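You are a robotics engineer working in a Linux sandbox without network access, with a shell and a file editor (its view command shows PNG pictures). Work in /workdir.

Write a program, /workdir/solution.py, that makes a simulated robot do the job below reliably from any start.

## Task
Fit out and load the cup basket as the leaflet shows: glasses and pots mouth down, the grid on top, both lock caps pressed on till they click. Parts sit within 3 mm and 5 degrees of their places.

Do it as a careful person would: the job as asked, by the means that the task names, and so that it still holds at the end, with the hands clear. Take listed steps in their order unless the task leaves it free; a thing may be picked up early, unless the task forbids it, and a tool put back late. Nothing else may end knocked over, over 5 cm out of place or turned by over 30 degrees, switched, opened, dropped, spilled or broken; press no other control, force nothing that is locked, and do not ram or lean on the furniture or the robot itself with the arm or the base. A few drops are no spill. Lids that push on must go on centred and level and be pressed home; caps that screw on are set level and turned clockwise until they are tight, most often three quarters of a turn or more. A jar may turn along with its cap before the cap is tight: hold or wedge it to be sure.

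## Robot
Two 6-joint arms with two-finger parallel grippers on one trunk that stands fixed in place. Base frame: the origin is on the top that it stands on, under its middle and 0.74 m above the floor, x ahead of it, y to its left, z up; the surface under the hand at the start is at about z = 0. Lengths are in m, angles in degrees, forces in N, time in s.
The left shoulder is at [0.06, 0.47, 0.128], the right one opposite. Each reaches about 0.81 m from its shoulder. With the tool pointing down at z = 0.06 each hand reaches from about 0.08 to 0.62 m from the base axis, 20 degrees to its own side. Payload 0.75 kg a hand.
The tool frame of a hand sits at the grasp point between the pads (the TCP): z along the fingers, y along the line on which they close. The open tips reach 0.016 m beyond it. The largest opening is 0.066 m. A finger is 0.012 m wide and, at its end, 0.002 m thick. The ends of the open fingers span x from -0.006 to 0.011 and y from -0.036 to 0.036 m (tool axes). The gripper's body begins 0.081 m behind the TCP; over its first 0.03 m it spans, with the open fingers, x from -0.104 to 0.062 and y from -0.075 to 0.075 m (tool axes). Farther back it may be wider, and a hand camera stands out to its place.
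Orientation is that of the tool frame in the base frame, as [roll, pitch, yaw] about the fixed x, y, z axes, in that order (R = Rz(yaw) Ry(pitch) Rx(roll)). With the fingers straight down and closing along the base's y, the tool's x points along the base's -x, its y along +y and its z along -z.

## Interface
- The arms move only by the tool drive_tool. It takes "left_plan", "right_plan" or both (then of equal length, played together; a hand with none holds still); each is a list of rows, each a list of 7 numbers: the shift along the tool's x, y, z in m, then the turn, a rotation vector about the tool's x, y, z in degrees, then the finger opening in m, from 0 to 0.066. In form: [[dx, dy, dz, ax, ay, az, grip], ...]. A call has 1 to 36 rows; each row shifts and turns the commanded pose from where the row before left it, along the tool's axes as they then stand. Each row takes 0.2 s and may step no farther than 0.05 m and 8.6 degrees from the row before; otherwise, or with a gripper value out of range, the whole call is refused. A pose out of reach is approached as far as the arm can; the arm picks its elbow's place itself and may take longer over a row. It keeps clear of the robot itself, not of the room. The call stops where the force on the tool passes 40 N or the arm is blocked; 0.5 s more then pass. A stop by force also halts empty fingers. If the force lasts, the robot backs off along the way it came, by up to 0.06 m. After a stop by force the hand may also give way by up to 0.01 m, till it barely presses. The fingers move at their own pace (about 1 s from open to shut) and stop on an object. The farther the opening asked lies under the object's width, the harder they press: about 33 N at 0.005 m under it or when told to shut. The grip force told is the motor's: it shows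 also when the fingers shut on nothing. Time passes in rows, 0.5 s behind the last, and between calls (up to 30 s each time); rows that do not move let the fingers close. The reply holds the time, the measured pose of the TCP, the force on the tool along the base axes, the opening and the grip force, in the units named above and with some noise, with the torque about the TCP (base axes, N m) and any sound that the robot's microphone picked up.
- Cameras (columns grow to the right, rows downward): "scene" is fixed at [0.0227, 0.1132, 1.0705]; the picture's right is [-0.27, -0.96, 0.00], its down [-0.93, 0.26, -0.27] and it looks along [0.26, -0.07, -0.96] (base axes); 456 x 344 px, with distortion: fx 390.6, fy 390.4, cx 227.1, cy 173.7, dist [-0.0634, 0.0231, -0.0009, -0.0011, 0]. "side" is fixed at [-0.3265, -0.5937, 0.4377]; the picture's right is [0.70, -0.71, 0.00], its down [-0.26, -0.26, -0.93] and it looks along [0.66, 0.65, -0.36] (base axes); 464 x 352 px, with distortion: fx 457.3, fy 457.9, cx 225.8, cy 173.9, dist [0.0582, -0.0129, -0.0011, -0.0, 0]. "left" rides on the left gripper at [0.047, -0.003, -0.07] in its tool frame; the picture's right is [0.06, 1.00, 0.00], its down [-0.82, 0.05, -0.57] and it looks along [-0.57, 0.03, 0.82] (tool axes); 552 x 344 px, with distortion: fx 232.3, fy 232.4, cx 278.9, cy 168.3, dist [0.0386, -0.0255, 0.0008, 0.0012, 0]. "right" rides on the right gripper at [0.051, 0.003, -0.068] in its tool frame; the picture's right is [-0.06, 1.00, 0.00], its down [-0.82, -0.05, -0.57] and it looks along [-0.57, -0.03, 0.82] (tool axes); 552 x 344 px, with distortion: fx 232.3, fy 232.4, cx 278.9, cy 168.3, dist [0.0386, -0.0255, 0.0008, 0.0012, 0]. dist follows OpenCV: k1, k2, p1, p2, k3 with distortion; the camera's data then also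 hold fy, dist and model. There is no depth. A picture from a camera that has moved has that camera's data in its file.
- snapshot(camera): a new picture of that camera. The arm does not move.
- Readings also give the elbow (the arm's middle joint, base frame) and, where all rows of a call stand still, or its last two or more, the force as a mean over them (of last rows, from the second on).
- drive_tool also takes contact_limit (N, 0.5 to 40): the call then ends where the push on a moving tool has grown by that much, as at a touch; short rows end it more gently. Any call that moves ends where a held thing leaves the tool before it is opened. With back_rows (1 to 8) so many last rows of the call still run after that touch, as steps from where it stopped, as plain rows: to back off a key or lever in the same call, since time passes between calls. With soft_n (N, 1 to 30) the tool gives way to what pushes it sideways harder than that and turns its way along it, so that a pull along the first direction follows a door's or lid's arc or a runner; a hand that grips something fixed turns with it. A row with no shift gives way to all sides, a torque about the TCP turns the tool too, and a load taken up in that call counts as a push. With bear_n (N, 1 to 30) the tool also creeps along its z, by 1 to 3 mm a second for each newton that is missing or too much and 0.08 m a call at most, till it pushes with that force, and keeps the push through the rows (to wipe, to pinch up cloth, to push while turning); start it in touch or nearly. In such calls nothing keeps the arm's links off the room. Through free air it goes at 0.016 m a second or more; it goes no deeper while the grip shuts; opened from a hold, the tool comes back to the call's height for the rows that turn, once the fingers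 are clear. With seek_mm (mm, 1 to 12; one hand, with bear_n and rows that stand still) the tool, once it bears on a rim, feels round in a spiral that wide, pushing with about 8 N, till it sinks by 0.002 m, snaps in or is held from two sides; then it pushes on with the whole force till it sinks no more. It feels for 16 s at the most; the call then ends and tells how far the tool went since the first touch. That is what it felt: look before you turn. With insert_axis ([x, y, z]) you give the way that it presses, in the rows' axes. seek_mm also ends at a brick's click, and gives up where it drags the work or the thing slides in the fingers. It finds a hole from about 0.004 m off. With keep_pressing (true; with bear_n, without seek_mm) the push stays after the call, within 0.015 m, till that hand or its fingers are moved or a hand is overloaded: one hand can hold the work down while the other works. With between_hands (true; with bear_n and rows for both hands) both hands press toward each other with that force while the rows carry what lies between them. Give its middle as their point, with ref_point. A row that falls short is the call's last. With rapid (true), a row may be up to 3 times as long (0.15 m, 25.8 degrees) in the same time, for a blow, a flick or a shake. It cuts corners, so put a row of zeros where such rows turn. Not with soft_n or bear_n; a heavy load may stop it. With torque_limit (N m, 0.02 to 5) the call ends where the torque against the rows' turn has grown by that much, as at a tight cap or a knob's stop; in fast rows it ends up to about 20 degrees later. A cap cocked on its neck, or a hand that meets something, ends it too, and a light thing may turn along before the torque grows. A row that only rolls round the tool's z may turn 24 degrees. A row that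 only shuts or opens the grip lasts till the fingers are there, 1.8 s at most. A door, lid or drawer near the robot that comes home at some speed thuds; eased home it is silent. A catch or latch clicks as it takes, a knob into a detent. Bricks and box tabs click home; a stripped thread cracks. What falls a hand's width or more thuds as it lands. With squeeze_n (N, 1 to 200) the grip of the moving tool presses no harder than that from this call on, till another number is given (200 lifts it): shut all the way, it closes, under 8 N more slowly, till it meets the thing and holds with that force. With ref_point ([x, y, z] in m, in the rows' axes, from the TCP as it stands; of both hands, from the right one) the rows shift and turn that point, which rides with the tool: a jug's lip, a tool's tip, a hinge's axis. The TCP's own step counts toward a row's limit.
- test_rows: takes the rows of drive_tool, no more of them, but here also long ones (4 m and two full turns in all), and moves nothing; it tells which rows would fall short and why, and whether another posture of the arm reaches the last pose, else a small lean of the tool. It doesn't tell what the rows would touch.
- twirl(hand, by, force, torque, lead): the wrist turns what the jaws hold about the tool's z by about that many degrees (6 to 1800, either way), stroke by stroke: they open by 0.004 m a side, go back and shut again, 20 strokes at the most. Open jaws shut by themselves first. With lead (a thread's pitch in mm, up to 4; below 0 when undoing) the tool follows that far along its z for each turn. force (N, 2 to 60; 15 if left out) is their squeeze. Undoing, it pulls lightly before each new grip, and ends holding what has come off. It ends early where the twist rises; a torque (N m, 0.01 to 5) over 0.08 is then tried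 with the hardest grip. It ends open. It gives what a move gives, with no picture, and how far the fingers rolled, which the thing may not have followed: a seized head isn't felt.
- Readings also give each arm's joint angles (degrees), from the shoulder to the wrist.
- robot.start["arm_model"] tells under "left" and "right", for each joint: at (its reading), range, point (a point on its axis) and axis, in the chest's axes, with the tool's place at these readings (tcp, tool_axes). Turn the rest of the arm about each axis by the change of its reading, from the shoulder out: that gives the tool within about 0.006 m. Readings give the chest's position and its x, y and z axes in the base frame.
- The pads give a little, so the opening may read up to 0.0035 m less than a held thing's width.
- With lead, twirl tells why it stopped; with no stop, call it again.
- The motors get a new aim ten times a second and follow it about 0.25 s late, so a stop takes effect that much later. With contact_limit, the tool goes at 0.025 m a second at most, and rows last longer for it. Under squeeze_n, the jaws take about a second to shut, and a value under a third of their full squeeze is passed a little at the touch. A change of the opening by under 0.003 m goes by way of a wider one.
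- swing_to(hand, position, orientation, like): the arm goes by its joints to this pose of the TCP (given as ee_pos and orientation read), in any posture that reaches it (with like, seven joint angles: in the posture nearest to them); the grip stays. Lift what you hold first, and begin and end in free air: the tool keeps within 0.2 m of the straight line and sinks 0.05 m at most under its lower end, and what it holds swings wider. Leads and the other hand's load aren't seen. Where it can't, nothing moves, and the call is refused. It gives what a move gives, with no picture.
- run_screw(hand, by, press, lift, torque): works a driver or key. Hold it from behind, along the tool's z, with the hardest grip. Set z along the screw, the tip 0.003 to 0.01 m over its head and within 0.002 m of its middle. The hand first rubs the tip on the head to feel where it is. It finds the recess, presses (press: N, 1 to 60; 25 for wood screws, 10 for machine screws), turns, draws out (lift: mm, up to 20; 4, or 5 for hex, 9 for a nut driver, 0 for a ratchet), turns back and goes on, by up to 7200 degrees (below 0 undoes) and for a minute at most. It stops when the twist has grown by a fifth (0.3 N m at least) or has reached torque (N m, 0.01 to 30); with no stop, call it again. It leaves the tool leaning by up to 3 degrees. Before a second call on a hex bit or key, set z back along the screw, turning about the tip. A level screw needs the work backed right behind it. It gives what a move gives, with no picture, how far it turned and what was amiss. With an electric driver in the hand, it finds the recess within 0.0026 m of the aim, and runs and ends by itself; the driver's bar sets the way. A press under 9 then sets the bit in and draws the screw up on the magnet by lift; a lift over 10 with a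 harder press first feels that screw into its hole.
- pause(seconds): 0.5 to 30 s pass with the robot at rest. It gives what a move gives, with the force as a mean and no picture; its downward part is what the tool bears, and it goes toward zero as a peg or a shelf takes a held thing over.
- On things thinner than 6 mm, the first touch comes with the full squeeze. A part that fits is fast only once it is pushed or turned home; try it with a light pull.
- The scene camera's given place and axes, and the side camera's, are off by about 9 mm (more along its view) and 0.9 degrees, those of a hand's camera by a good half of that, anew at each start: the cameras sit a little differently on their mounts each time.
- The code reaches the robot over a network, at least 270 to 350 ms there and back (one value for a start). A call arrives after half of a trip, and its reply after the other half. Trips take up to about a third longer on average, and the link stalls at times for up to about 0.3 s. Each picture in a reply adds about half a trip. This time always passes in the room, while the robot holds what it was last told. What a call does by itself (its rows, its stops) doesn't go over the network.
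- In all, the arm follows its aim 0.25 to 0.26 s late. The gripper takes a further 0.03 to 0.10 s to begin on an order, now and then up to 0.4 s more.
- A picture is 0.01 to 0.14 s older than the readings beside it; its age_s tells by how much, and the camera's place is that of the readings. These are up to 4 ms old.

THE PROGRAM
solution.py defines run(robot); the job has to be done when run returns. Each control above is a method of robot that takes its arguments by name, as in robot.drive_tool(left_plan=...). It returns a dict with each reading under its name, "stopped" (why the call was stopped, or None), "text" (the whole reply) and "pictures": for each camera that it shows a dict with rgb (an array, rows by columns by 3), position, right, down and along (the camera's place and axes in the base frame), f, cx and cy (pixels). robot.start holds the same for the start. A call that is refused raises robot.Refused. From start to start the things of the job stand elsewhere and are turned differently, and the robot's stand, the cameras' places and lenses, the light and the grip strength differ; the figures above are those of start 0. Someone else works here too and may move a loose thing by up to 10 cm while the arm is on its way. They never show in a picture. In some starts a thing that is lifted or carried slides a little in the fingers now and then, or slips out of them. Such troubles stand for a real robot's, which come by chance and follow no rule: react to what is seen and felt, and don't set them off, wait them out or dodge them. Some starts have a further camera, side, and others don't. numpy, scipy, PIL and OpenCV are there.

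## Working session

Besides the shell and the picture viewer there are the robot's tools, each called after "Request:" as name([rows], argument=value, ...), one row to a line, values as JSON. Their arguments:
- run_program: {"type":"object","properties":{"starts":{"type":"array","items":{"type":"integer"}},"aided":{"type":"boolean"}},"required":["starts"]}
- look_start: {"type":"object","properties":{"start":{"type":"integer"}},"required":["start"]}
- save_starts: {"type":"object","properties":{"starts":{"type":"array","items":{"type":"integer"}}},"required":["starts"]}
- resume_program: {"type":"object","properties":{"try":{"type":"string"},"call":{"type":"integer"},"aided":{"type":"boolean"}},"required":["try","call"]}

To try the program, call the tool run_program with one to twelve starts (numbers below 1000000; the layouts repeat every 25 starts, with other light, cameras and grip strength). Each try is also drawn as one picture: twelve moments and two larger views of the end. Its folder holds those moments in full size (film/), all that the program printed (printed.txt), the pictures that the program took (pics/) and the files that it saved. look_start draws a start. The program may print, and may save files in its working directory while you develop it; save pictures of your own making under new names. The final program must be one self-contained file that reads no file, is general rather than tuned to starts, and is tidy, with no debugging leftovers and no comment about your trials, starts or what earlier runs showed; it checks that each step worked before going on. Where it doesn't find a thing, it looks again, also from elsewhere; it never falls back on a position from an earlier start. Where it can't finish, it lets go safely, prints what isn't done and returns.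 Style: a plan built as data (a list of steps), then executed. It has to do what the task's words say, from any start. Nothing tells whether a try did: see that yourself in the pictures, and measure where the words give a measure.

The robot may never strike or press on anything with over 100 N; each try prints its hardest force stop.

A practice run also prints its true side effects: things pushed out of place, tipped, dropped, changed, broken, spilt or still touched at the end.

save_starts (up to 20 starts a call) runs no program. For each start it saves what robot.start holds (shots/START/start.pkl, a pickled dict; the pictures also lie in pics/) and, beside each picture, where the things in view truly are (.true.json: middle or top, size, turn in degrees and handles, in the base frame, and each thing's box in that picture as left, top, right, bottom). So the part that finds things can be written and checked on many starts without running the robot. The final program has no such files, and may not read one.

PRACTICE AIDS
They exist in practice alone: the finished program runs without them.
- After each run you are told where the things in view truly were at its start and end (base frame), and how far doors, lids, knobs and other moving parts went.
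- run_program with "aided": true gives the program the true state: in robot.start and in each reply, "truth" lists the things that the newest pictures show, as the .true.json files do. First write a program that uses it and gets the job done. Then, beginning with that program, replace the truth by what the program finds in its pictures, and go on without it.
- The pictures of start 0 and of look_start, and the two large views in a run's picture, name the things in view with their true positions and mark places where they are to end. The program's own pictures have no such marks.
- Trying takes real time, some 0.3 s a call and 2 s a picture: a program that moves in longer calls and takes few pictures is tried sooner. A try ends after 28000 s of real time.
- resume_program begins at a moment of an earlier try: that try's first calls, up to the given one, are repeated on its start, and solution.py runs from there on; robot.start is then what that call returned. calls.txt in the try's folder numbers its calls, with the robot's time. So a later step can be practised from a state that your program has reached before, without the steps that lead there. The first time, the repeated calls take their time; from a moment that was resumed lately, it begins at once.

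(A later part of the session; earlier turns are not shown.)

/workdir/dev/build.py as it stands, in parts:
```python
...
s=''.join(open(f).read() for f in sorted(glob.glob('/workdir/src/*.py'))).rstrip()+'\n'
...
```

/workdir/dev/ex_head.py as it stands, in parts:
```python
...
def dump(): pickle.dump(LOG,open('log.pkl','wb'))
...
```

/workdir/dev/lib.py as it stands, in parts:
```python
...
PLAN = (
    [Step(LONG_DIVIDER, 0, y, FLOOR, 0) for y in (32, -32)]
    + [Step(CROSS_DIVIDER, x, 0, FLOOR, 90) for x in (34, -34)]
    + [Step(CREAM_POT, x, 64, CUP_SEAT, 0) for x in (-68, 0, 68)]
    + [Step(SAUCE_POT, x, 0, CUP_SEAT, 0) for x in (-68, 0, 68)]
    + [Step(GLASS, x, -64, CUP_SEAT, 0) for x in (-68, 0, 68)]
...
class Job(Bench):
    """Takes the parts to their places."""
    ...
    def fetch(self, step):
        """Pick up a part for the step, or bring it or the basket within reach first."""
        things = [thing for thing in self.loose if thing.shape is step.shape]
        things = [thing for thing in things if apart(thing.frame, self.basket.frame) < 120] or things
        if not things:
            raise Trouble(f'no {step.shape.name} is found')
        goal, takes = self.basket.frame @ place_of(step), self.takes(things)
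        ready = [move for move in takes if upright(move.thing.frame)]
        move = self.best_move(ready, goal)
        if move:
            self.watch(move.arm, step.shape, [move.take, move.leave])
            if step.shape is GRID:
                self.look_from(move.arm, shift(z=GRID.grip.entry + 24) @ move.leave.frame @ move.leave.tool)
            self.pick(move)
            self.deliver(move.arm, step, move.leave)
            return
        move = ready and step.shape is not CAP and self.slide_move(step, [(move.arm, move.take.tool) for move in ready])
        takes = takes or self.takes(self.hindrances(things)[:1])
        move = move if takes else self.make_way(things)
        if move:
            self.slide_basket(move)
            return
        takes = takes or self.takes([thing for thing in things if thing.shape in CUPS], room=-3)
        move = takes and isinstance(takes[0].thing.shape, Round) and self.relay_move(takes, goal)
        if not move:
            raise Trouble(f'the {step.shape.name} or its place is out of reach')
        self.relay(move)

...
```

```bash
cd /workdir && cat dev/dbg.py; cat src/f_bench.py
```

```text
import os, pickle, time, traceback
np.set_printoptions(precision=1, suppress=True, linewidth=200)
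_L = open('log.txt', 'w'); _T = [0]; _SH = []; _FITS = []
def log(*a): print('%4.0f' % _T[0], *a, file=_L, flush=True)
def _xy(T): return np.r_[T[:3, 3], bearing(T[:, 0]), tilt(T)]
def wrap(cls, name, before=None, after=None):
    f = cls[name] if isinstance(cls, dict) else getattr(cls, name, None)
    if f is None: return
    def g(*a, **k):
        if before: before(*a, **k)
        r = f(*a, **k)
        if after: after(r, *a, **k)
        return r
    if isinstance(cls, dict): cls[name] = g
    else: setattr(cls, name, g)
def _note(r, s, reply):
    _T[0] = reply.get('time', _T[0]); s.force = np.array(reply[s.name + '_force'])
    for l in reply.get('text', '').split('\n'):
        if s.name == 'left' and any(w in l for w in ('sound', 'click', 'thud', 'heard')): log('HEARD', l[:200])
    if reply.get('stopped'): log('STOP', s.name, reply['stopped'], _xy(s.tool), s.force, s.width)
wrap(Arm, 'note', after=_note)
def _shot(r, s, picture, frame=None):
    s.n = len(_SH); _SH.append({k: v for k, v in picture.items() if k != 'rgb'}); os.makedirs('sh', exist_ok=True)
    cv2.imwrite(f'sh/{s.n}.jpg', picture['rgb'][:, :, ::-1], [cv2.IMWRITE_JPEG_QUALITY, 97, cv2.IMWRITE_JPEG_SAMPLING_FACTOR, cv2.IMWRITE_JPEG_SAMPLING_FACTOR_444])
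    _SH[-1]['frame'] = s.frame
wrap(Shot, '__init__', after=_shot)
wrap(Arm, 'snap', after=lambda r, s: _SH[r.n].update(arm=s.name, mount=s.mount, width=s.width, joints=s.joints))
def _ser(ts): return [(t.shape.name, t.frame.copy(), t.shape.boxes if t.shape.name == 'hand' else None) for t in ts]
def _fit(r, sightings, slack, spans):
    who = [f.name for f in traceback.extract_stack()[:-1] if f.name not in ('g', '<listcomp>', '<genexpr>', '<lambda>', 'fit', 'measure', 'refined')][-1]
    nm = lambda s: s.name + '.rim' * (isinstance(s, Perforated) and not s.holes)
    _FITS.append(dict(who=who, t=_T[0], slack=slack, S=[(s.n, s.frame.copy(), _ser(list(s.covers) + list(c)), nm(shape), at(r[0] * 0), at(r[0]), a, b) for (s, shape, at, c), a, b in zip(sightings, r[1], r[2])]))
    if who == 'tumbled_fits': _FITS.pop(); return
    if who not in ('basket_guesses','identify') and not (who == 'track_mesh' and len(spans) == 2):
        log('    fit#%d' % (len(_FITS) - 1), who, ' '.join('%s[%d] %d/%d' % (x[3], x[0], x[6], x[7]) for x in _FITS[-1]['S']), r[0] if slack[0] > .01 else '')
wrap(globals(), 'adjust', after=_fit)
wrap(Trouble, '__init__', before=lambda s, m: log('TROUBLE', m))
wrap(Arm, 'settle', after=lambda r, s, tool, *a, **k: log('   settle', s.name, to_twist(inv(tool) @ s.tool), 'F', s.force))
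wrap(Arm, 'grip', after=lambda r, s, o: log('   grip', s.name, o, '%.1f' % s.width, 'F', s.force))
wrap(Bench, 'go', before=lambda s, a, t: log('   go', a.name, t[:3, 3], np.degrees(a.inverse(t)).round()))
wrap(Bench, 'calibrate', after=lambda r, s: log('CAL', [(1000 * a.offsets).round() for a in s.arms], _xy(s.basket.frame), 'leaflet', _xy(s.leaflet.frame), s.scene_error[:2, 3]))
wrap(Bench, 'survey', after=lambda r, s, *a: log('MAP', '; '.join('%s %s %.2f' % (t.shape.name, _xy(t.frame)[:4].round(), t.quality) for t in s.loose), 'missing', [m.name for m in s.missing()]))
wrap(Job, 'advance', before=lambda s, st: log('STEP', st.shape.name, st[1:], 'cpu %.0f' % time.process_time()))
wrap(Job, 'grasp', before=lambda s, m: log('  pick', m.arm.name, m.thing.shape.name, _xy(m.take.frame), 'lean %.0f' % (180 - tilt(m.take.tool)), 'at', carry(m.take.tool, PAD), 'cost %.1f' % m.cost))
wrap(Arm, 'creep', after=lambda r, s, *t, **k: log('     creep', s.name, to_twist(inv(t[-1] @ s.load.frame) @ s.tool @ s.load.frame) if s.load else to_twist(inv(t[-1]) @ s.tool), 'F', s.force, 'trim', 1000 * s.trim))
wrap(Job, 'slide_basket', before=lambda s, m: (log('SLIDE', (m.leave.frame - m.take.frame)[:2, 3]), print('slide', (m.leave.frame - m.take.frame)[:2, 3].round())))
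wrap(Job, 'set_down', before=lambda s, a, f: log('RELAY', a.name, f[:3, 3]))
wrap(Arm, 'follow', after=lambda r, s, tools: len(tools) == 1 and traceback.extract_stack()[-3].name == 'press' and log('   press', to_twist(inv(tools[0]) @ s.tool), 'z %.1f' % s.tool[2, 3], 'F', s.force, 'w %.1f' % s.width))
wrap(Job, 'miss', after=lambda r, s, a, p: log('  miss', r, 'F', a.force, 'pad', carry(inv(a.load.frame), PAD), 'w %.1f' % a.width))
wrap(globals(), 'sits_right', after=lambda r, st, f, n: log('  CHECK', st.shape.name, to_twist(inv(place_of(st)) @ f), r))
wrap(globals(), 'presence', after=lambda r, s, t, *c: traceback.extract_stack()[-3].name not in ('identify', 'refined') and log('    presence', t.shape.name, '%.2f' % r))
def _tumb(r, shots, shape, others):
    r = max([t for t in r if t.middle[2] > 24 and clearance(others, t.middle[None]) > 8], key=lambda t: t.quality, default=Thing(shape, shift(), 0))
    _FITS.append(dict(who='tumbled', shots=[(s.n, s.frame.copy()) for s in shots], shape=shape.name, others=_ser(others), frame=r.frame, q=r.quality))
    log('TUMBLED #%d' % (len(_FITS) - 1), shape.name, [s.n for s in shots], 'q %.2f' % r.quality, carry(inv(others[0].frame), r.middle), 'tilt %.0f' % tilt(r.frame))
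wrap(globals(), 'tumbled_fits', after=_tumb)
_print = print
_ND = []
def print(*a, **k): _print(*a, **k) if k else None if str(a[0]).startswith('Not done') and (_ND.append(1) or len(_ND) > 1) else _print('%.0f' % _T[0], *[str(x)[:100] if i == 0 and str(x).startswith('Trouble') else x for i, x in enumerate(a)])
_run = run
def run(robot):
    try: _run(robot)
    except Exception: log(traceback.format_exc()); print('' if 'Trouble' in traceback.format_exc()[-200:] else traceback.format_exc()[-350:])
    finally:
        pickle.dump((_SH, _FITS), open('fits.pkl', 'wb')); print('end t=%.0f cpu=%.0f shots=%d' % (_T[0], time.process_time(), len(_SH)))
# ---------------------------------------------------------------- the work place

# Heading, dip and distance of the views of the basket on which an arm calibrates itself.
CALIBRATION_VIEWS = ((55, 54, 320), (20, 38, 280), (25, 62, 260), (55, 70, 240), (88, 62, 280), (88, 38, 300),
                     (50, 38, 250), (55, 46, 340))
# Dip of the views into the basket, and how far aside of the line from the shoulder.
BASKET_VIEWS = ((62, 0), (46, -25), (60, 40))
BASKET_SLACK = (1.5, 1.5, 1.5, 5, 5, 5)
SURVEY_SPOTS = [(x, y) for x in (430, 300, 170, 560, 60) for y in (-340, -150, 0, 150, 340)]
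POT_TOP = np.vstack([ring(radius, 56.5, 24)[:, :3] for radius in (3, 6, 9, 12, 14.5)])
POT_SIDE = np.vstack([ring(23.5 - 0.09 * z, z, 24)[np.r_[-4:5], :3] for z in (10, 20, 30, 40, 48)])


def resting_slack(frame):
    """How far the pose of a part that rests on the table may be off."""
    return np.array((3, 3, 2, 7, 7, 20) if abs(frame[2, 2]) > 0.5 else (2, 3, 3, 80, 7, 0.01))


def same_pose(first, second, millimetres):
    return apart(first, second) < millimetres and abs(bearing((inv(first) @ second)[:, 0])) < millimetres / 2


def overlaps(thing, others):
    if isinstance(thing.shape, Round):
        return clearance(others, thing.middle[None]) < 0.4 * thing.shape.radius
    return clearance(others, cloud_of([thing])) < 9


def whiteness(shot, frame):
    """Over 0 for a cream pot, which is evenly bright and warm in tone; under 0 for a steel one; nan for neither."""
    side = carry(turn(Z, bearing(carry(inv(frame), shot.eye))), POT_SIDE)
    patches = [shot.project(carry(frame, points)) for points in (POT_TOP if upright(frame) else side, side)]
    if min(shot.shows(pixels).mean() for pixels in patches) < 0.5:
        return np.nan
    top, side = (sample(shot.rgb, pixels[shot.shows(pixels)]) + 1 for pixels in patches)
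    colour = np.median(top, axis=0) / np.median(top, axis=0).mean()
    if np.ptp(colour) > 0.2:
        return np.nan
    white = np.percentile(shot.channel('grey')[shot.blocked == 0], 99)
    dim, bright, shade = np.log(np.r_[np.percentile(top.mean(1), (25, 75)), np.percentile(side.mean(1), 25)] / white)
    return 3.6 + 9.4 * dim + 4.8 * shade - 1.84 * np.log(bright - dim + 0.02) + 53.5 * (colour[0] - colour[2])


def bore_agrees(shot, frame):
    """Whether a cap's bore shows as a dark spot, or does not, as that pose would have it."""
    eye = carry(inv(frame), shot.eye)
    scale = shot.picture['f'] / norm(eye)
    spots = shot.project(Thing(CAP, frame).middle) + scale * lattice(range(-8, 9), range(-8, 9))[:, None]
    inner, outer = (sample(shot.channel(CAP.colour), spots + scale * ring(radius, 0, 12)[:, :2])
                    for radius in (1.5, 6.5))
    if np.any(inner.mean(1) < 0.87 * outer.min(1) - 2):
        return eye[2] < -0.3 * norm(eye)
    return eye[2] > -0.8 * norm(eye) or not shot.shows(spots).all()


def identify(shots, shape, frame, covers, strictness=1.0):
    """The part that the pictures show at about that pose; None if they show none. Either pot stands for both."""
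    if shape in POTS:
        scores = [whiteness(shot, frame) for shot in shots]
        if np.isnan(scores).all():
            return None
        shape = CREAM_POT if np.nansum(scores) > 0 else SAUCE_POT
    if shape is CAP and not all(bore_agrees(shot, frame) for shot in shots):
        return None
    if isinstance(shape, Round):
        thing = fit(shots, shape, frame, resting_slack(frame), covers)
        thing.quality *= presence(shots, thing, covers) * (thing.support / 80 / len(shots)) ** 0.25
        return thing if thing.quality > strictness * (0.28 if upright(frame) else 0.36) else None
    thing = fit(shots, shape, best_of(shots, shape, nudged(frame, 12, 6, 1.2)), resting_slack(frame), covers)
    return thing if thing.quality > 0.65 else None


class Bench:
    """What is known of the work place, and how the arms get about in it and look at it."""

    def __init__(self, robot):
        self.robot = robot
        self.arms = []
        self.arms += [Arm(robot, name, self.arms) for name in ('left', 'right')]
        self.fixed = [Thing(MAST, shift())] + [Thing(ARM_BASE, shift(*arm.shoulder[:2])) for arm in self.arms]
        self.basket = self.leaflet = None
        self.scene_error = shift()
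        self.rack = []
        self.loose = []
        self.fitted = {}
        self.last_fall = None
        self.album = []
        self.vain_surveys = 0

    @property
    def upset(self):
        """Whether parts may have fallen over."""
        return self.last_fall is not None or self.vain_surveys > 0

    def other(self, arm):
        return self.arms[arm is self.arms[0]]

    def contents(self, frame=None):
        """The parts in the basket, if it stood at that pose. A fitted grid belongs to the basket's own shape."""
        frame = self.basket.frame if frame is None else frame
        return [Thing(part.shape, frame @ part.frame) for part in self.fitted.values() if part.shape is not GRID]

    def standing(self, but=None):
        things = self.fixed + self.rack + self.loose
        if self.basket:
            things += [self.leaflet, self.basket] + self.contents()
        return [thing for thing in things if thing is not but]

    def around(self, arm):
        """Everything but the arm's own hand and load."""
        other = self.other(arm)
        return self.standing() + other.bulk(other.tool)

    def go(self, arm, tool):
        if not arm.aim_known:
            arm.resync()
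        tools = route(arm, tool, cloud_of(self.around(arm)))
        arm.trim *= 0.85 ** len(tools)
        arm.follow(tools)

    def rest(self, arm):
        tool = pose(DOWN, arm.shoulder + (270 if arm.load else 220, -40 * arm.side, 100))
        if apart(tool, arm.tool) > 30:
            self.go(arm, tool)

    def aim_camera(self, arm, target, distance, dip, heading=None):
        self.go(arm, viewpoint(arm, np.array(target, float), distance, dip, self.around(arm), heading))

    def overview(self):
        for arm in self.arms:
            self.rest(arm)
        shot = Shot(self.robot.snapshot(camera='scene')['pictures']['scene'])
        shot.frame = self.scene_error @ shot.frame
        return shot

    # ------------------------------------------------------------ the basket

    def basket_guesses(self, shot, covers, tips):
        """The basket's known pose, then the results of a search with the camera tipped by these mrad."""
        shape, told, known, options = self.basket.shape, shot.frame, levelled(self.basket.frame, TABLE), []
        yield known
        for about_x, about_y in lattice(tips, tips):
            shot.frame = pose(spin((about_x / 1000, about_y / 1000, 0)) @ told[:3, :3], told[:3, 3])
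            score, frame = sweep(shot, shape, known, 140, range(-40, 41, 2))[0]
            options.append((score, told @ inv(shot.frame) @ frame))
        shot.frame = told
        slack = np.r_[6, 6, 3, 8, 8, 20] + max(tips) * np.r_[0.1, 0.1, 0.1, 0.5, 0.5, 0.2]
        for _, frame in sorted(options, key=lambda option: -option[0])[:4]:
            yield fit([shot], shape.rim, frame, slack, covers, spans=(6, 4, 3, 2)).frame

    def sight_basket(self, shot, covers=(), tips=(0, -20, 20)):
        """The basket's pose in a picture that shows much of it, or None."""
        shape, best = self.basket.shape, (0, None)
        for guess in self.basket_guesses(shot, covers, tips):
            things = [*covers, *self.contents(guess)]
            basket = track_mesh(shot, shape, guess, things)
            rim = fit([shot], shape.rim, basket.frame, [0.01] * 6, things, spans=(1.5,))
            if min(rim.quality, basket.quality) > 0.55:
                best = max(best, (rim.quality * basket.support, basket.frame), key=lambda option: option[0])
            if min(rim.quality, basket.quality + 0.1) > 0.78:
                break
        return best[1]

    def basket_views(self):
        """Pictures from the empty hands, from one place after another, each with the basket's pose in it."""
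        target = carry(self.basket.frame, 40 * Z)
        for (dip, aside), arm in itertools.product(BASKET_VIEWS, [arm for arm in self.arms if arm.load is None]):
            self.rest(self.other(arm))
            self.aim_camera(arm, target, 330, dip, bearing(target - arm.shoulder) + aside * arm.side if aside else None)
            shot = arm.snap()
            frame = self.sight_basket(shot, self.loose)
            if frame is not None:
                yield shot, frame

    def find_basket(self):
        for _, frame in self.basket_views():
            self.basket.frame = levelled(frame, TABLE)
            return
        raise Trouble('the basket is not found')

    def far_look(self, arm, parts):
        """A picture from the other hand, and the basket's pose in it or None."""
        far = self.other(arm).snap()
        far.covers = self.loose + arm.bulk(arm.tool)[:1]
        seen = self.sight_basket(far, parts)
        if seen is not None and not same_pose(seen, self.basket.frame, 10):
            raise Trouble('the basket has been moved')
        return far, seen

    def look(self, arm, parts):
        """Pictures of the basket from this hand and, if it makes the basket out, from the other.

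        From close by, one mesh looks like the next, so it is the other hand that tells where the basket is.
        """
        near = arm.snap()
        near.covers = self.loose
        if any(part.shape is GRID for part in parts):
            return [near]
        far, seen = self.far_look(arm, parts)
        guesses = nudged(self.basket.frame if seen is None else seen, 4, 4, 1)
        self.basket.frame = best_of([near], self.basket.shape, guesses, [*parts, *self.contents()], lead=3)
        if seen is None:
            return [near]
        far.frame = self.basket.frame @ inv(seen) @ far.frame
        return [near, far]

    def look_from(self, arm, tool):
        """The grid hides the basket from the hand that brings it, so that hand first looks from the same pose."""
        self.go(arm, tool)
        shots = self.look(arm, [])[:1]
        basket = fit(shots, BASKET, self.basket.frame, BASKET_SLACK, self.contents(), spans=(5, 4, 3, 2, 1.5))
        if basket.quality < 0.6:
            raise Trouble('the basket is not made out')
        self.basket.frame = basket.frame

    def measure(self, shots, shape, guesses, slack, pivot=(0, 0, 0)):
        """Measure a part, and the basket with it, in the pictures of a look; the likeliest guess comes first."""
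        near, basket, covers = shots[0], self.basket.frame, [self.basket] + self.contents()

        def basket_at(values):
            return twisted(basket, values[:6])

        def refined(frame):
            def part_at(values):
                return twisted(frame, values[6:], pivot)

            sightings = [(near, self.basket.shape, basket_at, covers[1:] + [Thing(shape, frame)]),
                         (near, shape, part_at, covers)]
            sightings += [(far, shape.rim, lambda values: basket @ inv(basket_at(values)) @ part_at(values), covers)
                          for far in shots[1:]]
            values, found, visible = adjust(sightings, np.r_[BASKET_SLACK, slack], (5, 4, 3, 2, 1.5))
            if len(shots) == 1 and found[0] < 0.5 * visible[0] - 10:
                raise Trouble('the basket is not made out')
            return Thing(shape, part_at(values), found[1:].sum() / max(visible[1:].sum(), 20)), basket_at(values)

        likely, searched = refined(guesses[0]), refined(best_of(shots, shape, guesses, covers))
        part, self.basket.frame = searched if searched[0].quality > likely[0].quality + 0.06 else likely
        for far in shots[1:]:
            far.frame = self.basket.frame @ inv(basket) @ far.frame
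        return part

    # ------------------------------------------------------------ calibration

    def calibrate(self):
        """Find the basket and the leaflet, and by them how the hands and their cameras truly sit."""
        scene = self.overview()
        for arm in self.arms:
            arm.fit_mount([self.robot.start['pictures'][arm.name], arm.snap().picture])
        leaflet = sweep(scene, LEAFLET, shift(510, 0, 0) @ turn(Y, LEAFLET_LEAN), 180)[0][1]
        frame = sweep(scene, BASKET, shift(340, 0, TABLE), 220, range(0, 180, 2))[0][1]
        self.leaflet = Thing(LEAFLET, leaflet)
        self.basket = Thing(BASKET, swivelled(frame, 180 * (frame[:2, 1].sum() < 0)))
        shots = []
        for arm in self.arms:
            shots += self.calibrate_arm(arm)
        self.align_arms()
        for arm, joints, shot in shots:
            shot.frame = arm.forward(joints + arm.offsets) @ arm.mount
        shots = [shot for _, _, shot in shots]
        slides = [shift(x, y) @ leaflet for x, y in np.vstack([(0, 0), lattice(range(-60, 61, 3), range(-60, 61, 3))])]
        self.leaflet.frame = best_of(shots, LEAFLET, slides, [self.basket])
        self.scene_error = self.leaflet.frame @ inv(leaflet) @ self.scene_error

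    def calibrate_arm(self, arm):
        views, shots = [], []
        for heading, dip, distance in CALIBRATION_VIEWS * 3:
            self.aim_camera(arm, carry(self.basket.frame, 20 * Z), distance, dip, -arm.side * heading)
            shot = arm.snap()
            frame = self.sight_basket(shot, tips=(0, -20, 20) if views else (0, -45, 45, -90, 90))
            if frame is None:
                continue
            shots.append((arm, arm.joints, shot))
            views.append((arm.joints, inv(arm.tool) @ frame))
            while True:
                self.basket.frame, misfit = arm.fit_offsets(views, levelled(frame, TABLE))
                if misfit < 1.5 or len(views) == 1:
                    break
                del views[0]
            if len(views) == len(CALIBRATION_VIEWS):
                return shots
        raise Trouble(f'the {arm.name} arm could not be calibrated')

    def align_arms(self):
        """Make the hands agree on where the basket is; mostly it is the waist joints that read off."""
        frames = [self.sight_basket(arm.snap()) for arm in self.arms]
        if any(frame is None for frame in frames):
            raise Trouble('the basket is not made out')
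        effects = [np.r_[np.cross(Z, frame[:3, 3] - arm.shoulder)[:2], 1000] for arm, frame in zip(self.arms, frames)]
        slopes = np.c_[effects[0], -effects[1]]
        difference = np.r_[(frames[1] - frames[0])[:2, 3], to_twist(inv(frames[0]) @ frames[1])[5]]
        angles = np.linalg.lstsq(slopes, difference, rcond=None)[0]
        rest = (difference - slopes @ angles) * (1, 1, 0)
        if norm(rest) > 25:
            raise Trouble('the hands disagree on the basket')
        for arm, angle in zip(self.arms, angles):
            arm.offsets[0] += angle
            arm.displace(arm.side * rest / 2)
        slide = shift(*effects[0][:2] * angles[0] + rest[:2] / 2)
        self.basket.frame = slide @ swivelled(frames[0], np.degrees(angles[0]))

    # ------------------------------------------------------------ loose parts

    def missing(self):
        known = self.loose + list(self.fitted.values()) + [arm.load for arm in self.arms if arm.load]
        return [shape for shape, count in STOCK.items() if sum(thing.shape is shape for thing in known) < count]

    def in_the_open(self, shot, shape, frame):
        """Whether a part could be there, and the picture would show nearly all of it."""
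        place = abs((inv(self.basket.frame) @ frame)[:3, 3])
        on_grid = np.all(place[:2] < (124, 90)) and not overlaps(Thing(shape, frame), self.contents())
        if not (on_grid if place[2] > POST_TOP else np.any(place[:2] > (104, 98))):
            return False
        points = carry(frame, shape.outline[::3, :3] if upright(frame) else shape.cloud)
        screens = self.fixed + [self.leaflet] + ([] if upright(frame) else [self.basket] + self.contents())
        shown = shot.shows(shot.project(points)) & ~hidden(shot.eye, points, screens)
        grids = [thing for thing in self.loose if thing.shape is GRID and shape is LONG_DIVIDER]
        at_hand = abs(frame[1, 3]) < 400 if self.last_fall is None else apart(frame, self.last_fall) < 330
        at_hand |= upright(frame) and abs(frame[1, 3]) < 520
        off_grid = clearance(grids, carry(frame, [(0, 0, 0)])) > 10
        return shown.mean() > (0.6 if shape is GRID else 0.85) and frame[0, 3] > -40 and at_hand and off_grid

    def stances(self, shape):
        """The poses in which a round part is looked for."""
        lost = self.upset and any(kind in self.missing() for kind in (POTS if shape in POTS else [shape]))
        levels = (0, POST_TOP + GRID_PLATE) if lost and self.basket.shape is COVERED_BASKET else (0,)
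        return [shift(z=level) @ stance for level in levels for stance in [shift()] + shape.fallen * lost]

    def hints(self, shots, shape, spot, span, strictness=1.0):
        """The poses around a spot at which the pictures hint at a part, best first."""
        if isinstance(shape, Round):
            frames = scan(shots, shape, self.stances(shape), spot, span, strictness)
        else:
            guess = shift(*spot, RACK_TOP if shape in DIVIDERS else TABLE)
            peaks = sweep(shots[0], shape, guess, span, range(0, 180, 2), 4 * STOCK[shape])
            frames = [frame for score, frame in peaks if score > 0.2]
        return (frame for frame in frames if any(self.in_the_open(shot, shape, frame) for shot in shots))

    def sighted(self, shots, spot, shapes, span=200, strictness=1.0):
        """The parts of these shapes that the pictures show around the spot."""
        options, found = [], []
        for shape in dict.fromkeys(SAUCE_POT if shape in POTS else shape for shape in shapes):
            views = shots if isinstance(shape, Round) else shots[:1]
            options += [identify(views, shape, frame, [self.basket] + self.contents(), strictness)
                        for frame in itertools.islice(self.hints(views, shape, spot, span, strictness), span * 3 // 10)]
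        for thing in sorted(filter(None, options), key=lambda thing: -thing.quality):
            if not overlaps(thing, found):
                found.append(thing)
        return found

    def enter(self, found):
        """Add parts to the loose ones. Where that makes too many of a kind, the least certain ones go."""
        standing = [thing for thing in found if upright(thing.frame)]
        known, self.loose = standing + [thing for thing in self.loose if not overlaps(thing, standing)], []
        fallen = [thing for thing in found if not overlaps(thing, known)]
        for thing in sorted(known, key=lambda thing: -thing.quality) + fallen:
            if thing.shape in self.missing():
                self.loose.append(thing)
        slots = [Thing(RACK, thing.frame) for thing in found if thing.shape in DIVIDERS]
        self.rack = slots + [old for old in self.rack if all(apart(old.frame, slot.frame) > 15 for slot in slots)]

    def inspect(self, spot, shapes):
        """Look down on a spot of the table with the nearer hand, and also from aside if parts may have fallen."""
        arm, shots = self.arms[int(spot[1] < 0)], []
        if arm.load:
            arm = self.other(arm)
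        if norm(self.other(arm).tool[:2, 3] - spot) < 330:
            self.rest(self.other(arm))
        outward = spot - arm.shoulder[:2]
        aside = bearing(outward) + arm.side * np.interp(norm(outward), (190, 320), (80, 35))
        for dip, heading in ((80, None), (56, aside))[:1 + self.upset]:
            with contextlib.suppress(Trouble):
                self.aim_camera(arm, (*spot, 30), 330, dip, heading)
                shots.append(arm.snap())
        if shots:
            self.album += shots
            self.enter(self.sighted(shots, spot, shapes))

    def pool(self):
        """A pot may match its surroundings so well that only many pictures together show it."""
        for spot in SURVEY_SPOTS:
            around = (*spot, 30) + lattice((-50, 0, 50), (-50, 0, 50), (0,))
            shots = sorted((shot for shot in self.album if shot.shows(shot.project(around)).mean() > 0.7),
                           key=lambda shot: norm(shot.eye[:2] - spot))
            if len(shots) > 3:
                self.enter(self.sighted(shots[:7], spot, POTS, span=90, strictness=0.42))

    def rummage(self):
        """Look for the missing cups in the basket, however they may have fallen into it."""
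        shapes, shots = [shape for shape in CUPS if shape in self.missing()], []
        for shot, frame in self.basket_views() if shapes else ():
            shot.frame = self.basket.frame @ inv(frame) @ shot.frame
            shots.append(shot)
        for shape in shapes if len(shots) > 2 else ():
            things = [self.basket] + self.contents() + self.loose
            fits = [thing for thing in tumbled_fits(shots, shape, things)
                    if thing.quality > 0.22 and thing.middle[2] > 24 and clearance(things, thing.middle[None]) > 8]
            self.loose += sorted(fits, key=lambda thing: thing.quality)[-1:]

    def seek_grid(self):
        """The grid, however it lies; None if it is not found."""
        hint = sweep(self.overview(), GRID, shift(300, 0, 40), 400, range(0, 180, 4), grain=2)[0][1]
        for (dip, aside), arm in itertools.product(BASKET_VIEWS, [arm for arm in self.arms if arm.load is None]):
            with contextlib.suppress(Trouble):
                self.rest(self.other(arm))
                self.aim_camera(arm, hint[:3, 3], 330, dip, bearing(hint[:3, 3] - arm.shoulder) + aside * arm.side)
                grid = propped_fit(arm.snap(), GRID, hint[:2, 3])
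                if grid.quality > 0.75 and grid.support > 150:
                    return grid
        return None

    def survey(self):
        """Look for the parts that are not accounted for: first where the overview hints at one, then all over."""
        scene, self.album = self.overview(), []
        rounds = [shape for shape in STOCK if isinstance(shape, Round)]
        for shape in sorted(self.missing(), key=lambda shape: shape is LONG_DIVIDER):
            tried = []
            for frame in self.hints([scene], shape, (330, 0), 480):
                if shape not in self.missing() or len(tried) == 3 * STOCK[shape]:
                    break
                hint = Thing(shape, frame)
                if all(norm((hint.middle - thing.middle)[:2]) > 25 for thing in self.loose + tried):
                    tried.append(hint)
                    kin = DIVIDERS if shape in DIVIDERS else [GRID] if shape is GRID else []
                    self.inspect(hint.middle[:2], [*kin, *rounds])
        for thing in [thing for thing in self.loose if thing.shape in DIVIDERS]:
            if set(DIVIDERS) & set(self.missing()):
                self.inspect(thing.frame[:2, 3], DIVIDERS)
        near_fall = [] if self.last_fall is None else list(self.last_fall[:2, 3] + ring(150, 0, 5)[:, :2])
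        for spot in near_fall + SURVEY_SPOTS:
            if self.missing():
                self.inspect(spot, self.missing())
        if set(POTS) & set(self.missing()):
            self.pool()
        self.vain_surveys += bool(self.missing())
```

```bash
cd /workdir && grep -n "DIVIDER\|RACK\|LEAFLET" src/b_shapes.py; sed -n '/def reaches/,/^$/p;/def drawn_in/,/^$/p;/def inverse/,/^$/p' src/d_arm.py; grep -n "JOINT_LOW\s*=\|JOINT_HIGH\s*=\|REACH" src/*.py; ls -d runs/*_start1 runs/*_start26 runs/*_start51 runs/*_start76 runs/*_start101 runs/*_start126 runs/*_start151 2>/dev/null
```

```text
4:TABLE, RACK_TOP = 2.0, 7.0
223:LONG_DIVIDER = Divider('long divider', 'blue', 99, 34, slots_up=True)
224:CROSS_DIVIDER = Divider('cross divider', 'yellow', 93, 32, slots_up=False)
233:LEAFLET = Shape('leaflet', [((-10, -218, 0), (-6, 218, 330))], 'paper',
236:LEAFLET_LEAN = 30
237:RACK = Shape('rack', [((-68, -22, -5), (68, 22, 14))])
244:DIVIDERS = (LONG_DIVIDER, CROSS_DIVIDER)
245:STOCK = {GRID: 1, LONG_DIVIDER: 2, CROSS_DIVIDER: 2, GLASS: 3, CREAM_POT: 3, SAUCE_POT: 3, CAP: 2}
    def inverse(self, tool):
        upper, fore, _ = self.links
        wrist = self.wrist(tool)
        bend = np.arccos(np.clip((wrist @ wrist - upper ** 2 - fore ** 2) / (2 * upper * fore), -1, 1))
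        lift = np.arctan2(wrist[2], norm(wrist[:2])) + np.arctan2(fore * np.sin(bend), upper + fore * np.cos(bend))
        waist = np.arctan2(wrist[1], wrist[0])
        rest = (spin(Z * waist) @ spin(Y * (bend - lift))).T @ tool[:3, :3] @ TOOL_AXES.T
        return np.array([waist, lift, bend, np.arctan2(rest[1, 0], -rest[2, 0]),
                         np.arccos(np.clip(rest[0, 0], -1, 1)), np.arctan2(rest[0, 1], rest[0, 2])])

    def reaches(self, tool, spare=0.0):
        wrist = self.wrist(tool)
        if norm(wrist) > WRIST_REACH - spare or norm(wrist[:2]) < 120:
            return False
        joints, body = self.inverse(tool) - self.offsets, carry(tool, -110 * Z) - self.shoulder
        meets_base = body[2] < 100 and norm(body[:2]) < 135 + 45 * min(abs(joints[5]), 1) + min(180 - tilt(tool), 20)
        return not meets_base and np.all((JOINT_LOW < joints) & (joints < JOINT_HIGH))

    def drawn_in(self, tool):
        """The pose, brought toward the shoulder as far as is needed to reach it."""
        wrist = self.wrist(tool)
        allowed = np.sqrt((WRIST_REACH + 5) ** 2 - wrist[2] ** 2)
        return shift(*wrist[:2] * min(0, allowed / norm(wrist[:2]) - 1)) @ tool

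src/d_arm.py:5:WRIST_REACH = 590.0
src/d_arm.py:6:JOINT_LOW = np.radians([-170, 12, 0, -100, 12, -165])
src/d_arm.py:7:JOINT_HIGH = np.radians([170, 175, 155, 100, 121, 165])
src/d_arm.py:84:        if norm(wrist) > WRIST_REACH - spare or norm(wrist[:2]) < 120:
src/d_arm.py:93:        allowed = np.sqrt((WRIST_REACH + 5) ** 2 - wrist[2] ** 2)
runs/006_start1
runs/014_start1
runs/023_start1
runs/032_start51
runs/033_start76
runs/034_start101
runs/040_start126
runs/041_start126
runs/042_start126
runs/043_start126
runs/044_start126
runs/045_start126
runs/051_start151
```

```bash
cd /workdir && cat > dev/t15.py <<'EOF'
_fetch = Job.fetch
def _f(s, step):
    try: _fetch(s, step)
    except Trouble as t:
        if 'or its place' in str(t):
            S = dict(basket=s.basket.frame, leaflet=s.leaflet.frame, home=s.home, rack=[t.frame for t in s.rack], loose=[(t.shape.name, t.frame) for t in s.loose],
                     fitted=[(PLAN.index(k), v.frame) for k, v in s.fitted.items()],
                     arms=[{k: v for k, v in a.__dict__.items() if isinstance(v, (np.ndarray, float, int, str, tuple, bool, type(None)))} for a in s.arms], step=PLAN.index(step), start={k: v for k, v in s.robot.start.items() if k != 'pictures'})
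            pickle.dump(S, open('state.pkl', 'wb'))
            raise RuntimeError('stop')
        raise
Job.fetch = _f
EOF
python3 dev/build.py dbg t15; sed -n 1,70p src/d_arm.py; sed -n '/^class Divider/,/^LONG_DIV/p' src/b_shapes.py | head -60
```

```text
# ---------------------------------------------------------------- arms

DOWN = np.diag([-1.0, 1.0, -1.0])
TOOL_AXES = np.array([[0, 0, 1], [0, 1, 0], [-1, 0, 0]], float)
WRIST_REACH = 590.0
JOINT_LOW = np.radians([-170, 12, 0, -100, 12, -165])
JOINT_HIGH = np.radians([170, 175, 155, 100, 121, 165])


def leaning(degrees):
    """A tool pointing down, its fingers swung forward along x by that much."""
    return spin(-Y * np.radians(degrees)) @ DOWN


class Arm:
    """One arm. Its joints read a little off and trail their command; both are made up for here."""

    def __init__(self, robot, name, pair):
        self.robot, self.name, self.pair = robot, name, pair
        start = robot.start
        model = start['arm_model'][name]
        shoulder, elbow, wrist, tcp = 1000 * np.array([model['point'][i] for i in (1, 3, 5)] + [model['tcp']])
        self.links = norm([elbow - shoulder, wrist - elbow, tcp - wrist], axis=1)
        self.shoulder = shoulder + 1000 * np.array(start['chest position'])
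        self.side = np.sign(self.shoulder[1])
        self.offsets = np.zeros(6)
        self.trim = np.zeros(6)
        self.drift = shift()
        self.load = None
        self.opening = WIDE
        self.note(start)
        self.aim, self.aim_known = self.tool, False
        self.mount = self.told_mount = inv(self.tool) @ Shot.told_frame(start['pictures'][name])

    def note(self, reply):
        rotation = Rotation.from_euler('xyz', reply[f'{self.name}_orientation'], degrees=True).as_matrix()
        self.joints = self.inverse(self.drift @ pose(rotation, 1000 * np.array(reply[f'{self.name}_ee_pos'])))
        self.width = 1000 * reply[f'{self.name}_grip_width']
        self.force = np.array(reply[f'{self.name}_force'])

    def displace(self, offset):
        """Take the whole arm to stand that far from where it was thought to."""
        self.shoulder = self.shoulder + offset
        self.drift, self.aim = shift(*offset) @ self.drift, shift(*offset) @ self.aim

    def holds(self, load):
        """Whether the opening suits a part that is posed in the tool frame."""
        width = load.shape.height if endwise(inv(load.frame)) else load.shape.grip.width
        return max(width - 7, 1) < self.width < 1.17 * width + 3.5

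    @property
    def tool(self):
        return self.forward(self.joints + self.offsets)

    def bulk(self, tool):
        """The hand and its load as things, with the tool at the given pose."""
        if self.load is None:
            return [Thing(hand_shape(round(self.opening)), tool)]
        return [Thing(hand_shape(round(self.width)), tool), Thing(self.load.shape, tool @ self.load.frame)]

    def forward(self, joints):
        waist, lift, bend, roll, pitch, twirl = joints
        upper = spin(Z * waist) @ spin(-Y * lift)
        fore = upper @ spin(Y * bend)
        hand = fore @ spin(X * roll) @ spin(Y * pitch) @ spin(X * twirl)
        return pose(hand @ TOOL_AXES, self.shoulder + self.links @ [upper[:, 0], fore[:, 0], hand[:, 0]])

    def wrist(self, tool):
        """The wrist's place, from the shoulder."""
        return tool[:3, 3] - self.links[2] * tool[:3, 2] - self.shoulder
class Divider(Shape):
    """An upright plate with a grip tab and two half slots, open upward or downward."""

    def __init__(self, name, colour, half, slot, slots_up):
        def notch(z, way):
            return [(slot + way * x, z + way * depth)
                    for x, depth in ((-4.6, 0), (-2.6, 3), (-2.6, 16), (2.6, 16), (2.6, 3), (4.6, 0))]

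        corners = [(half, 0), (half, 32)]
        corners = (corners + notch(32, -1) if slots_up else notch(0, 1) + corners) + [(18, 32), (14, 46)]
        corners += [(-x, z) for x, z in reversed(corners)]
        self.profile = border(corners, 0, 3.5)[:, [0, 2, 1, 3, 5, 4, 6, 8, 7]]
        top = np.vstack([border(oblong((half - 18) / 2, 2, side * (half + 18) / 2), 32, 4) for side in (1, -1)])
        super().__init__(name, [((-half, -2, 0), (half, 2, 32)), ((-16, -2, 32), (16, 2, 46))],
                         colour, top, grip=Grip([(0, 0, 34)], 4, 20, 37, (0.6, 1.5)))

    def edges(self, eye):
        """A face seen at a grazing angle shows no colour, so it counts as turned away."""
        found = []
        for face in (Y, -Y):
            rows = self.profile + np.r_[2 * face, 0, 0, 0, face]
            sight = eye - rows[:, :3]
            facing = sight @ face > 0.2 * norm(sight, axis=1)
            found.append(rows[facing != ((sight * self.profile[:, 6:]).sum(1) > 0)])
        return np.vstack(found)


class Perforated(Shape):
    """A thing with a mesh of holes that lie `pitch` apart."""

    def __init__(self, name, boxes, colour, outline, holes, pitch, thickness, grip):
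        super().__init__(name, boxes, colour, outline, grip)
        self.pitch, self.thickness, self.holes = pitch, thickness, []
        self.rim = copy.copy(self)
        self.holes = holes

    def edges(self, eye):
        """Where a side faces the eye, its lower edge bounds the colour."""
        rows = np.vstack([self.outline, *self.holes])
        rows[((eye - rows[:, :3]) * rows[:, 6:]).sum(1) > 0, 2] -= self.thickness
        return rows


class Round(Shape):
    """A body with a profile of (radius, height) pairs.

    The outer `fade` mm of its sides show no colour. At the ring `crease`, its top stands out from its side.
    A `bore` of that radius shows dark in its underside.
    """
    turns = tuple(range(0, 360, 15))

    def __init__(self, name, colour, profile, fade, grip, crease=None, bore=None):
        self.profile, self.fade, self.crease, self.bore = profile, fade, crease, bore
        foot, head, height = profile[0][0], profile[1][0], profile[-1][1]
        half = (foot + head) / 2
        super().__init__(name, [((-half, -half, 0), (half, half, height))], colour, ring(*profile[-2], 48), grip)
        self.cloud = np.vstack([ring(r, z, 16)[:, :3] for r, z in np.linspace((foot, 0), (head, height), 4)])
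        self.radius = foot
        taper = np.arctan2(foot - head, profile[1][1])
        lying = shift(-height / 2, 0, foot * np.cos(taper)) @ turn(Y, 90 + np.degrees(taper))
```

Request:
run_program(starts=[201], aided=true)

```text
start 201: the program ran to its end; ended at 974 s after 585 calls; force stops 0; side effects: none; picture: runs/061_start201/film.png
truly, at the start (base frame, m): 
truly, at the end (base frame, m): cup basket middle [0.354, -0.019, 0.048], turned 83.0 degrees; long divider middle [0.386, -0.023, 0.03], turned -96.0 degrees; cross divider middle [0.35, -0.053, 0.03], turned -7.0 degrees; long divider middle [0.322, -0.016, 0.03], turned -97.0 degrees; cross divider middle [0.358, 0.014, 0.03], turned -7.0 degrees; shot glass middle [0.298, 0.056, 0.038], turned 47.0 degrees; shot glass middle [0.289, -0.012, 0.038], turned 121.0 degrees; shot glass middle [0.283, -0.078, 0.038], turned -146.0 degrees; sauce pot middle [0.361, 0.049, 0.035], turned 112.0 degrees; sauce pot middle [0.354, -0.018, 0.035], turned 77.0 degrees; sauce pot middle [0.347, -0.085, 0.035], turned -129.0 degrees; cream pot middle [0.426, 0.042, 0.036], turned 140.0 degrees; cream pot middle [0.41, -0.093, 0.036], turned 146.0 degrees; cream pot middle [0.417, -0.026, 0.036], turned 85.0 degrees; cover grid middle [0.353, -0.019, 0.091], turned -96.0 degrees; lock cap middle [0.341, -0.131, 0.091], turned 8.0 degrees
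254 slide [-0. 31.]
974 end t=974 cpu=76 shots=216
```

```bash
cd /workdir && python3 dev/build.py; grep -n "CAL\|MAP\|STEP\|SLIDE\|pick\|TROUBLE" runs/061_start201/log.txt | head -20 | cut -c1-1200; cat dev/t_relay.py | head -50; grep -n "BASKET\b" src/b_shapes.py; sed -n '/^def basket/,/^$/p' src/b_shapes.py; ls shots | tr '\n' ' '
```

```text
63:  66 CAL [array([-36.,  -6.,   1., 111.,  19., -51.]), array([ 28.,  -5.,  -3., -74.,  21.,  33.])] [354.4 -44.2   1.9 -95.9   0.2] leaflet [ 547.8 -104.7    0.     0.    30. ] [ 6. 33.]
82: 137 MAP long divider [396. 280.   8.  85.] 1.00; grid [137. 255.   1.  87.] 1.00; cream pot [ 282. -438.    1.   -0.] 0.89; cross divider [486. 269.   5.  85.] 0.86; lock cap [308. 191.   2.  -0.] 0.84; lock cap [315. 129.   1.   0.] 0.84; cross divider [455. 273.   9.  85.] 0.84; long divider [425. 276.   9.  85.] 0.82; cream pot [ 428. -305.    2.    0.] 0.79; cream pot [ 460. -218.    1.    0.] 0.77; shot glass [ 162. -140.   -2.   -0.] 0.73; shot glass [ 494. -317.    2.    0.] 0.63; shot glass [ 383. -439.    0.    0.] 0.57; sauce pot [ 377. -232.    2.    0.] 0.53; sauce pot [ 288. -248.    1.    0.] 0.48; sauce pot [ 520. -397.    0.    0.] 0.31 missing []
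83: 137 STEP long divider (0, 32, 5.0, 0) cpu 32
85: 143   pick left long divider [396.  279.7   7.9 -94.8   0. ] lean 20 at [ 0.  0. 34.] cost 16.7
158: 202 STEP long divider (0, -32, 5.0, 0) cpu 35
161: 210   pick left long divider [425.1 275.5   9.2 -94.8   0.1] lean 10 at [ 0.  0. 34.] cost 13.8
209: 254 STEP cross divider (34, 0, 5.0, 90) cpu 36
210: 254 SLIDE [-0.5 31. ]
212: 259   pick left basket [354.9 -45.1   2.   83.9   0. ] lean 10 at [113.   0.  58.] cost 6.1
235: 292 STEP cross divider (34, 0, 5.0, 90) cpu 37
238: 300   pick left cross divider [454.8 272.7   8.9 -94.7   0.1] lean 20 at [ 0.  0. 34.] cost 31.5
286: 347 STEP cross divider (-34, 0, 5.0, 90) cpu 39
289: 354   pick left cross divider [486.1 269.5   5.1 -94.8   0.2] lean 0 at [ 0.  0. 34.] cost 13.2
337: 399 STEP cream pot (-68, 64, 5.5, 0) cpu 40
340: 410   pick right cream pot [ 282.1 -437.7    1.    -0.     0.3] lean 20 at [ 0.  0. 47.] cost 17.8
384: 445 STEP cream pot (0, 64, 5.5, 0) cpu 44
387: 454   pick right cream pot [ 460.5 -217.9    1.    30.     0.1] lean 10 at [ 0.  0. 47.] cost 13.3
430: 486 STEP cream pot (68, 64, 5.5, 0) cpu 47
433: 493   pick right cream pot [ 428.4 -304.9    1.6  -15.     0.2] lean 0 at [ 0.  0. 43.] cost 13.6
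476: 526 STEP sauce pot (-68, 0, 5.5, 0) cpu 49
from w import *
rng=np.random.default_rng(1)
for s in (35,31,27,37):
    R=Run('026_start%d'%s);J=bench(R)
    for k in range(10):
        rs=[t for t in J.map if isinstance(t.shape,Round)];t=rs[rng.integers(len(rs))];J.loose=[x for x in J.map if x is not t]
        while 1:
            th=Thing(t.shape,shift(*t.frame[:2,3]+rng.normal(0,35,2),TABLE)@t.shape.fallen[-1 if t.shape is CAP and k%2 else rng.integers(24)])
            if clearance(J.standing(),cloud_of([th]))>0 and apart(th.frame,J.basket.frame)>130: break
        J.loose.append(th);goal=J.basket.frame@place_of([p for p in PLAN if p.shape is t.shape][-1]);t0=time.time();o=[]
        for hop in range(3):
            T=J.takes([th]);m=T and J.relay_move(T,goal)
            if not m: o.append('FAIL takes %d gap %.0f'%(len(T),clearance(J.standing(but=th),cloud_of([th]))));break
            a,b=m.take.frame@m.take.tool,m.leave.frame@m.leave.tool
            o.append('%s n%d tilt %.0f/%.0f j%s/%s ->%s c%.0f'%(m.arm.name[0],len(T),180-tilt(a),180-tilt(b),np.degrees(m.arm.inverse(a))[3:].astype(int),np.degrees(m.arm.inverse(b))[3:].astype(int),m.leave.frame[:2,3].astype(int),m.cost))
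            th=J.loose[-1]=Thing(th.shape,m.leave.frame)
            if upright(th.frame): break
        print(s,t.shape.name[:3],t.frame[:2,3].astype(int),'%.0fs'%(time.time()-t0),' | '.join(o))
211:BASKET = Perforated(
222:COVERED_BASKET = grid_shape('covered basket', POST_TOP, BASKET.boxes)
0 1 10 11 12 13 14 15 16 17 18 19 2 3 4 5 6 7 8 9 
```

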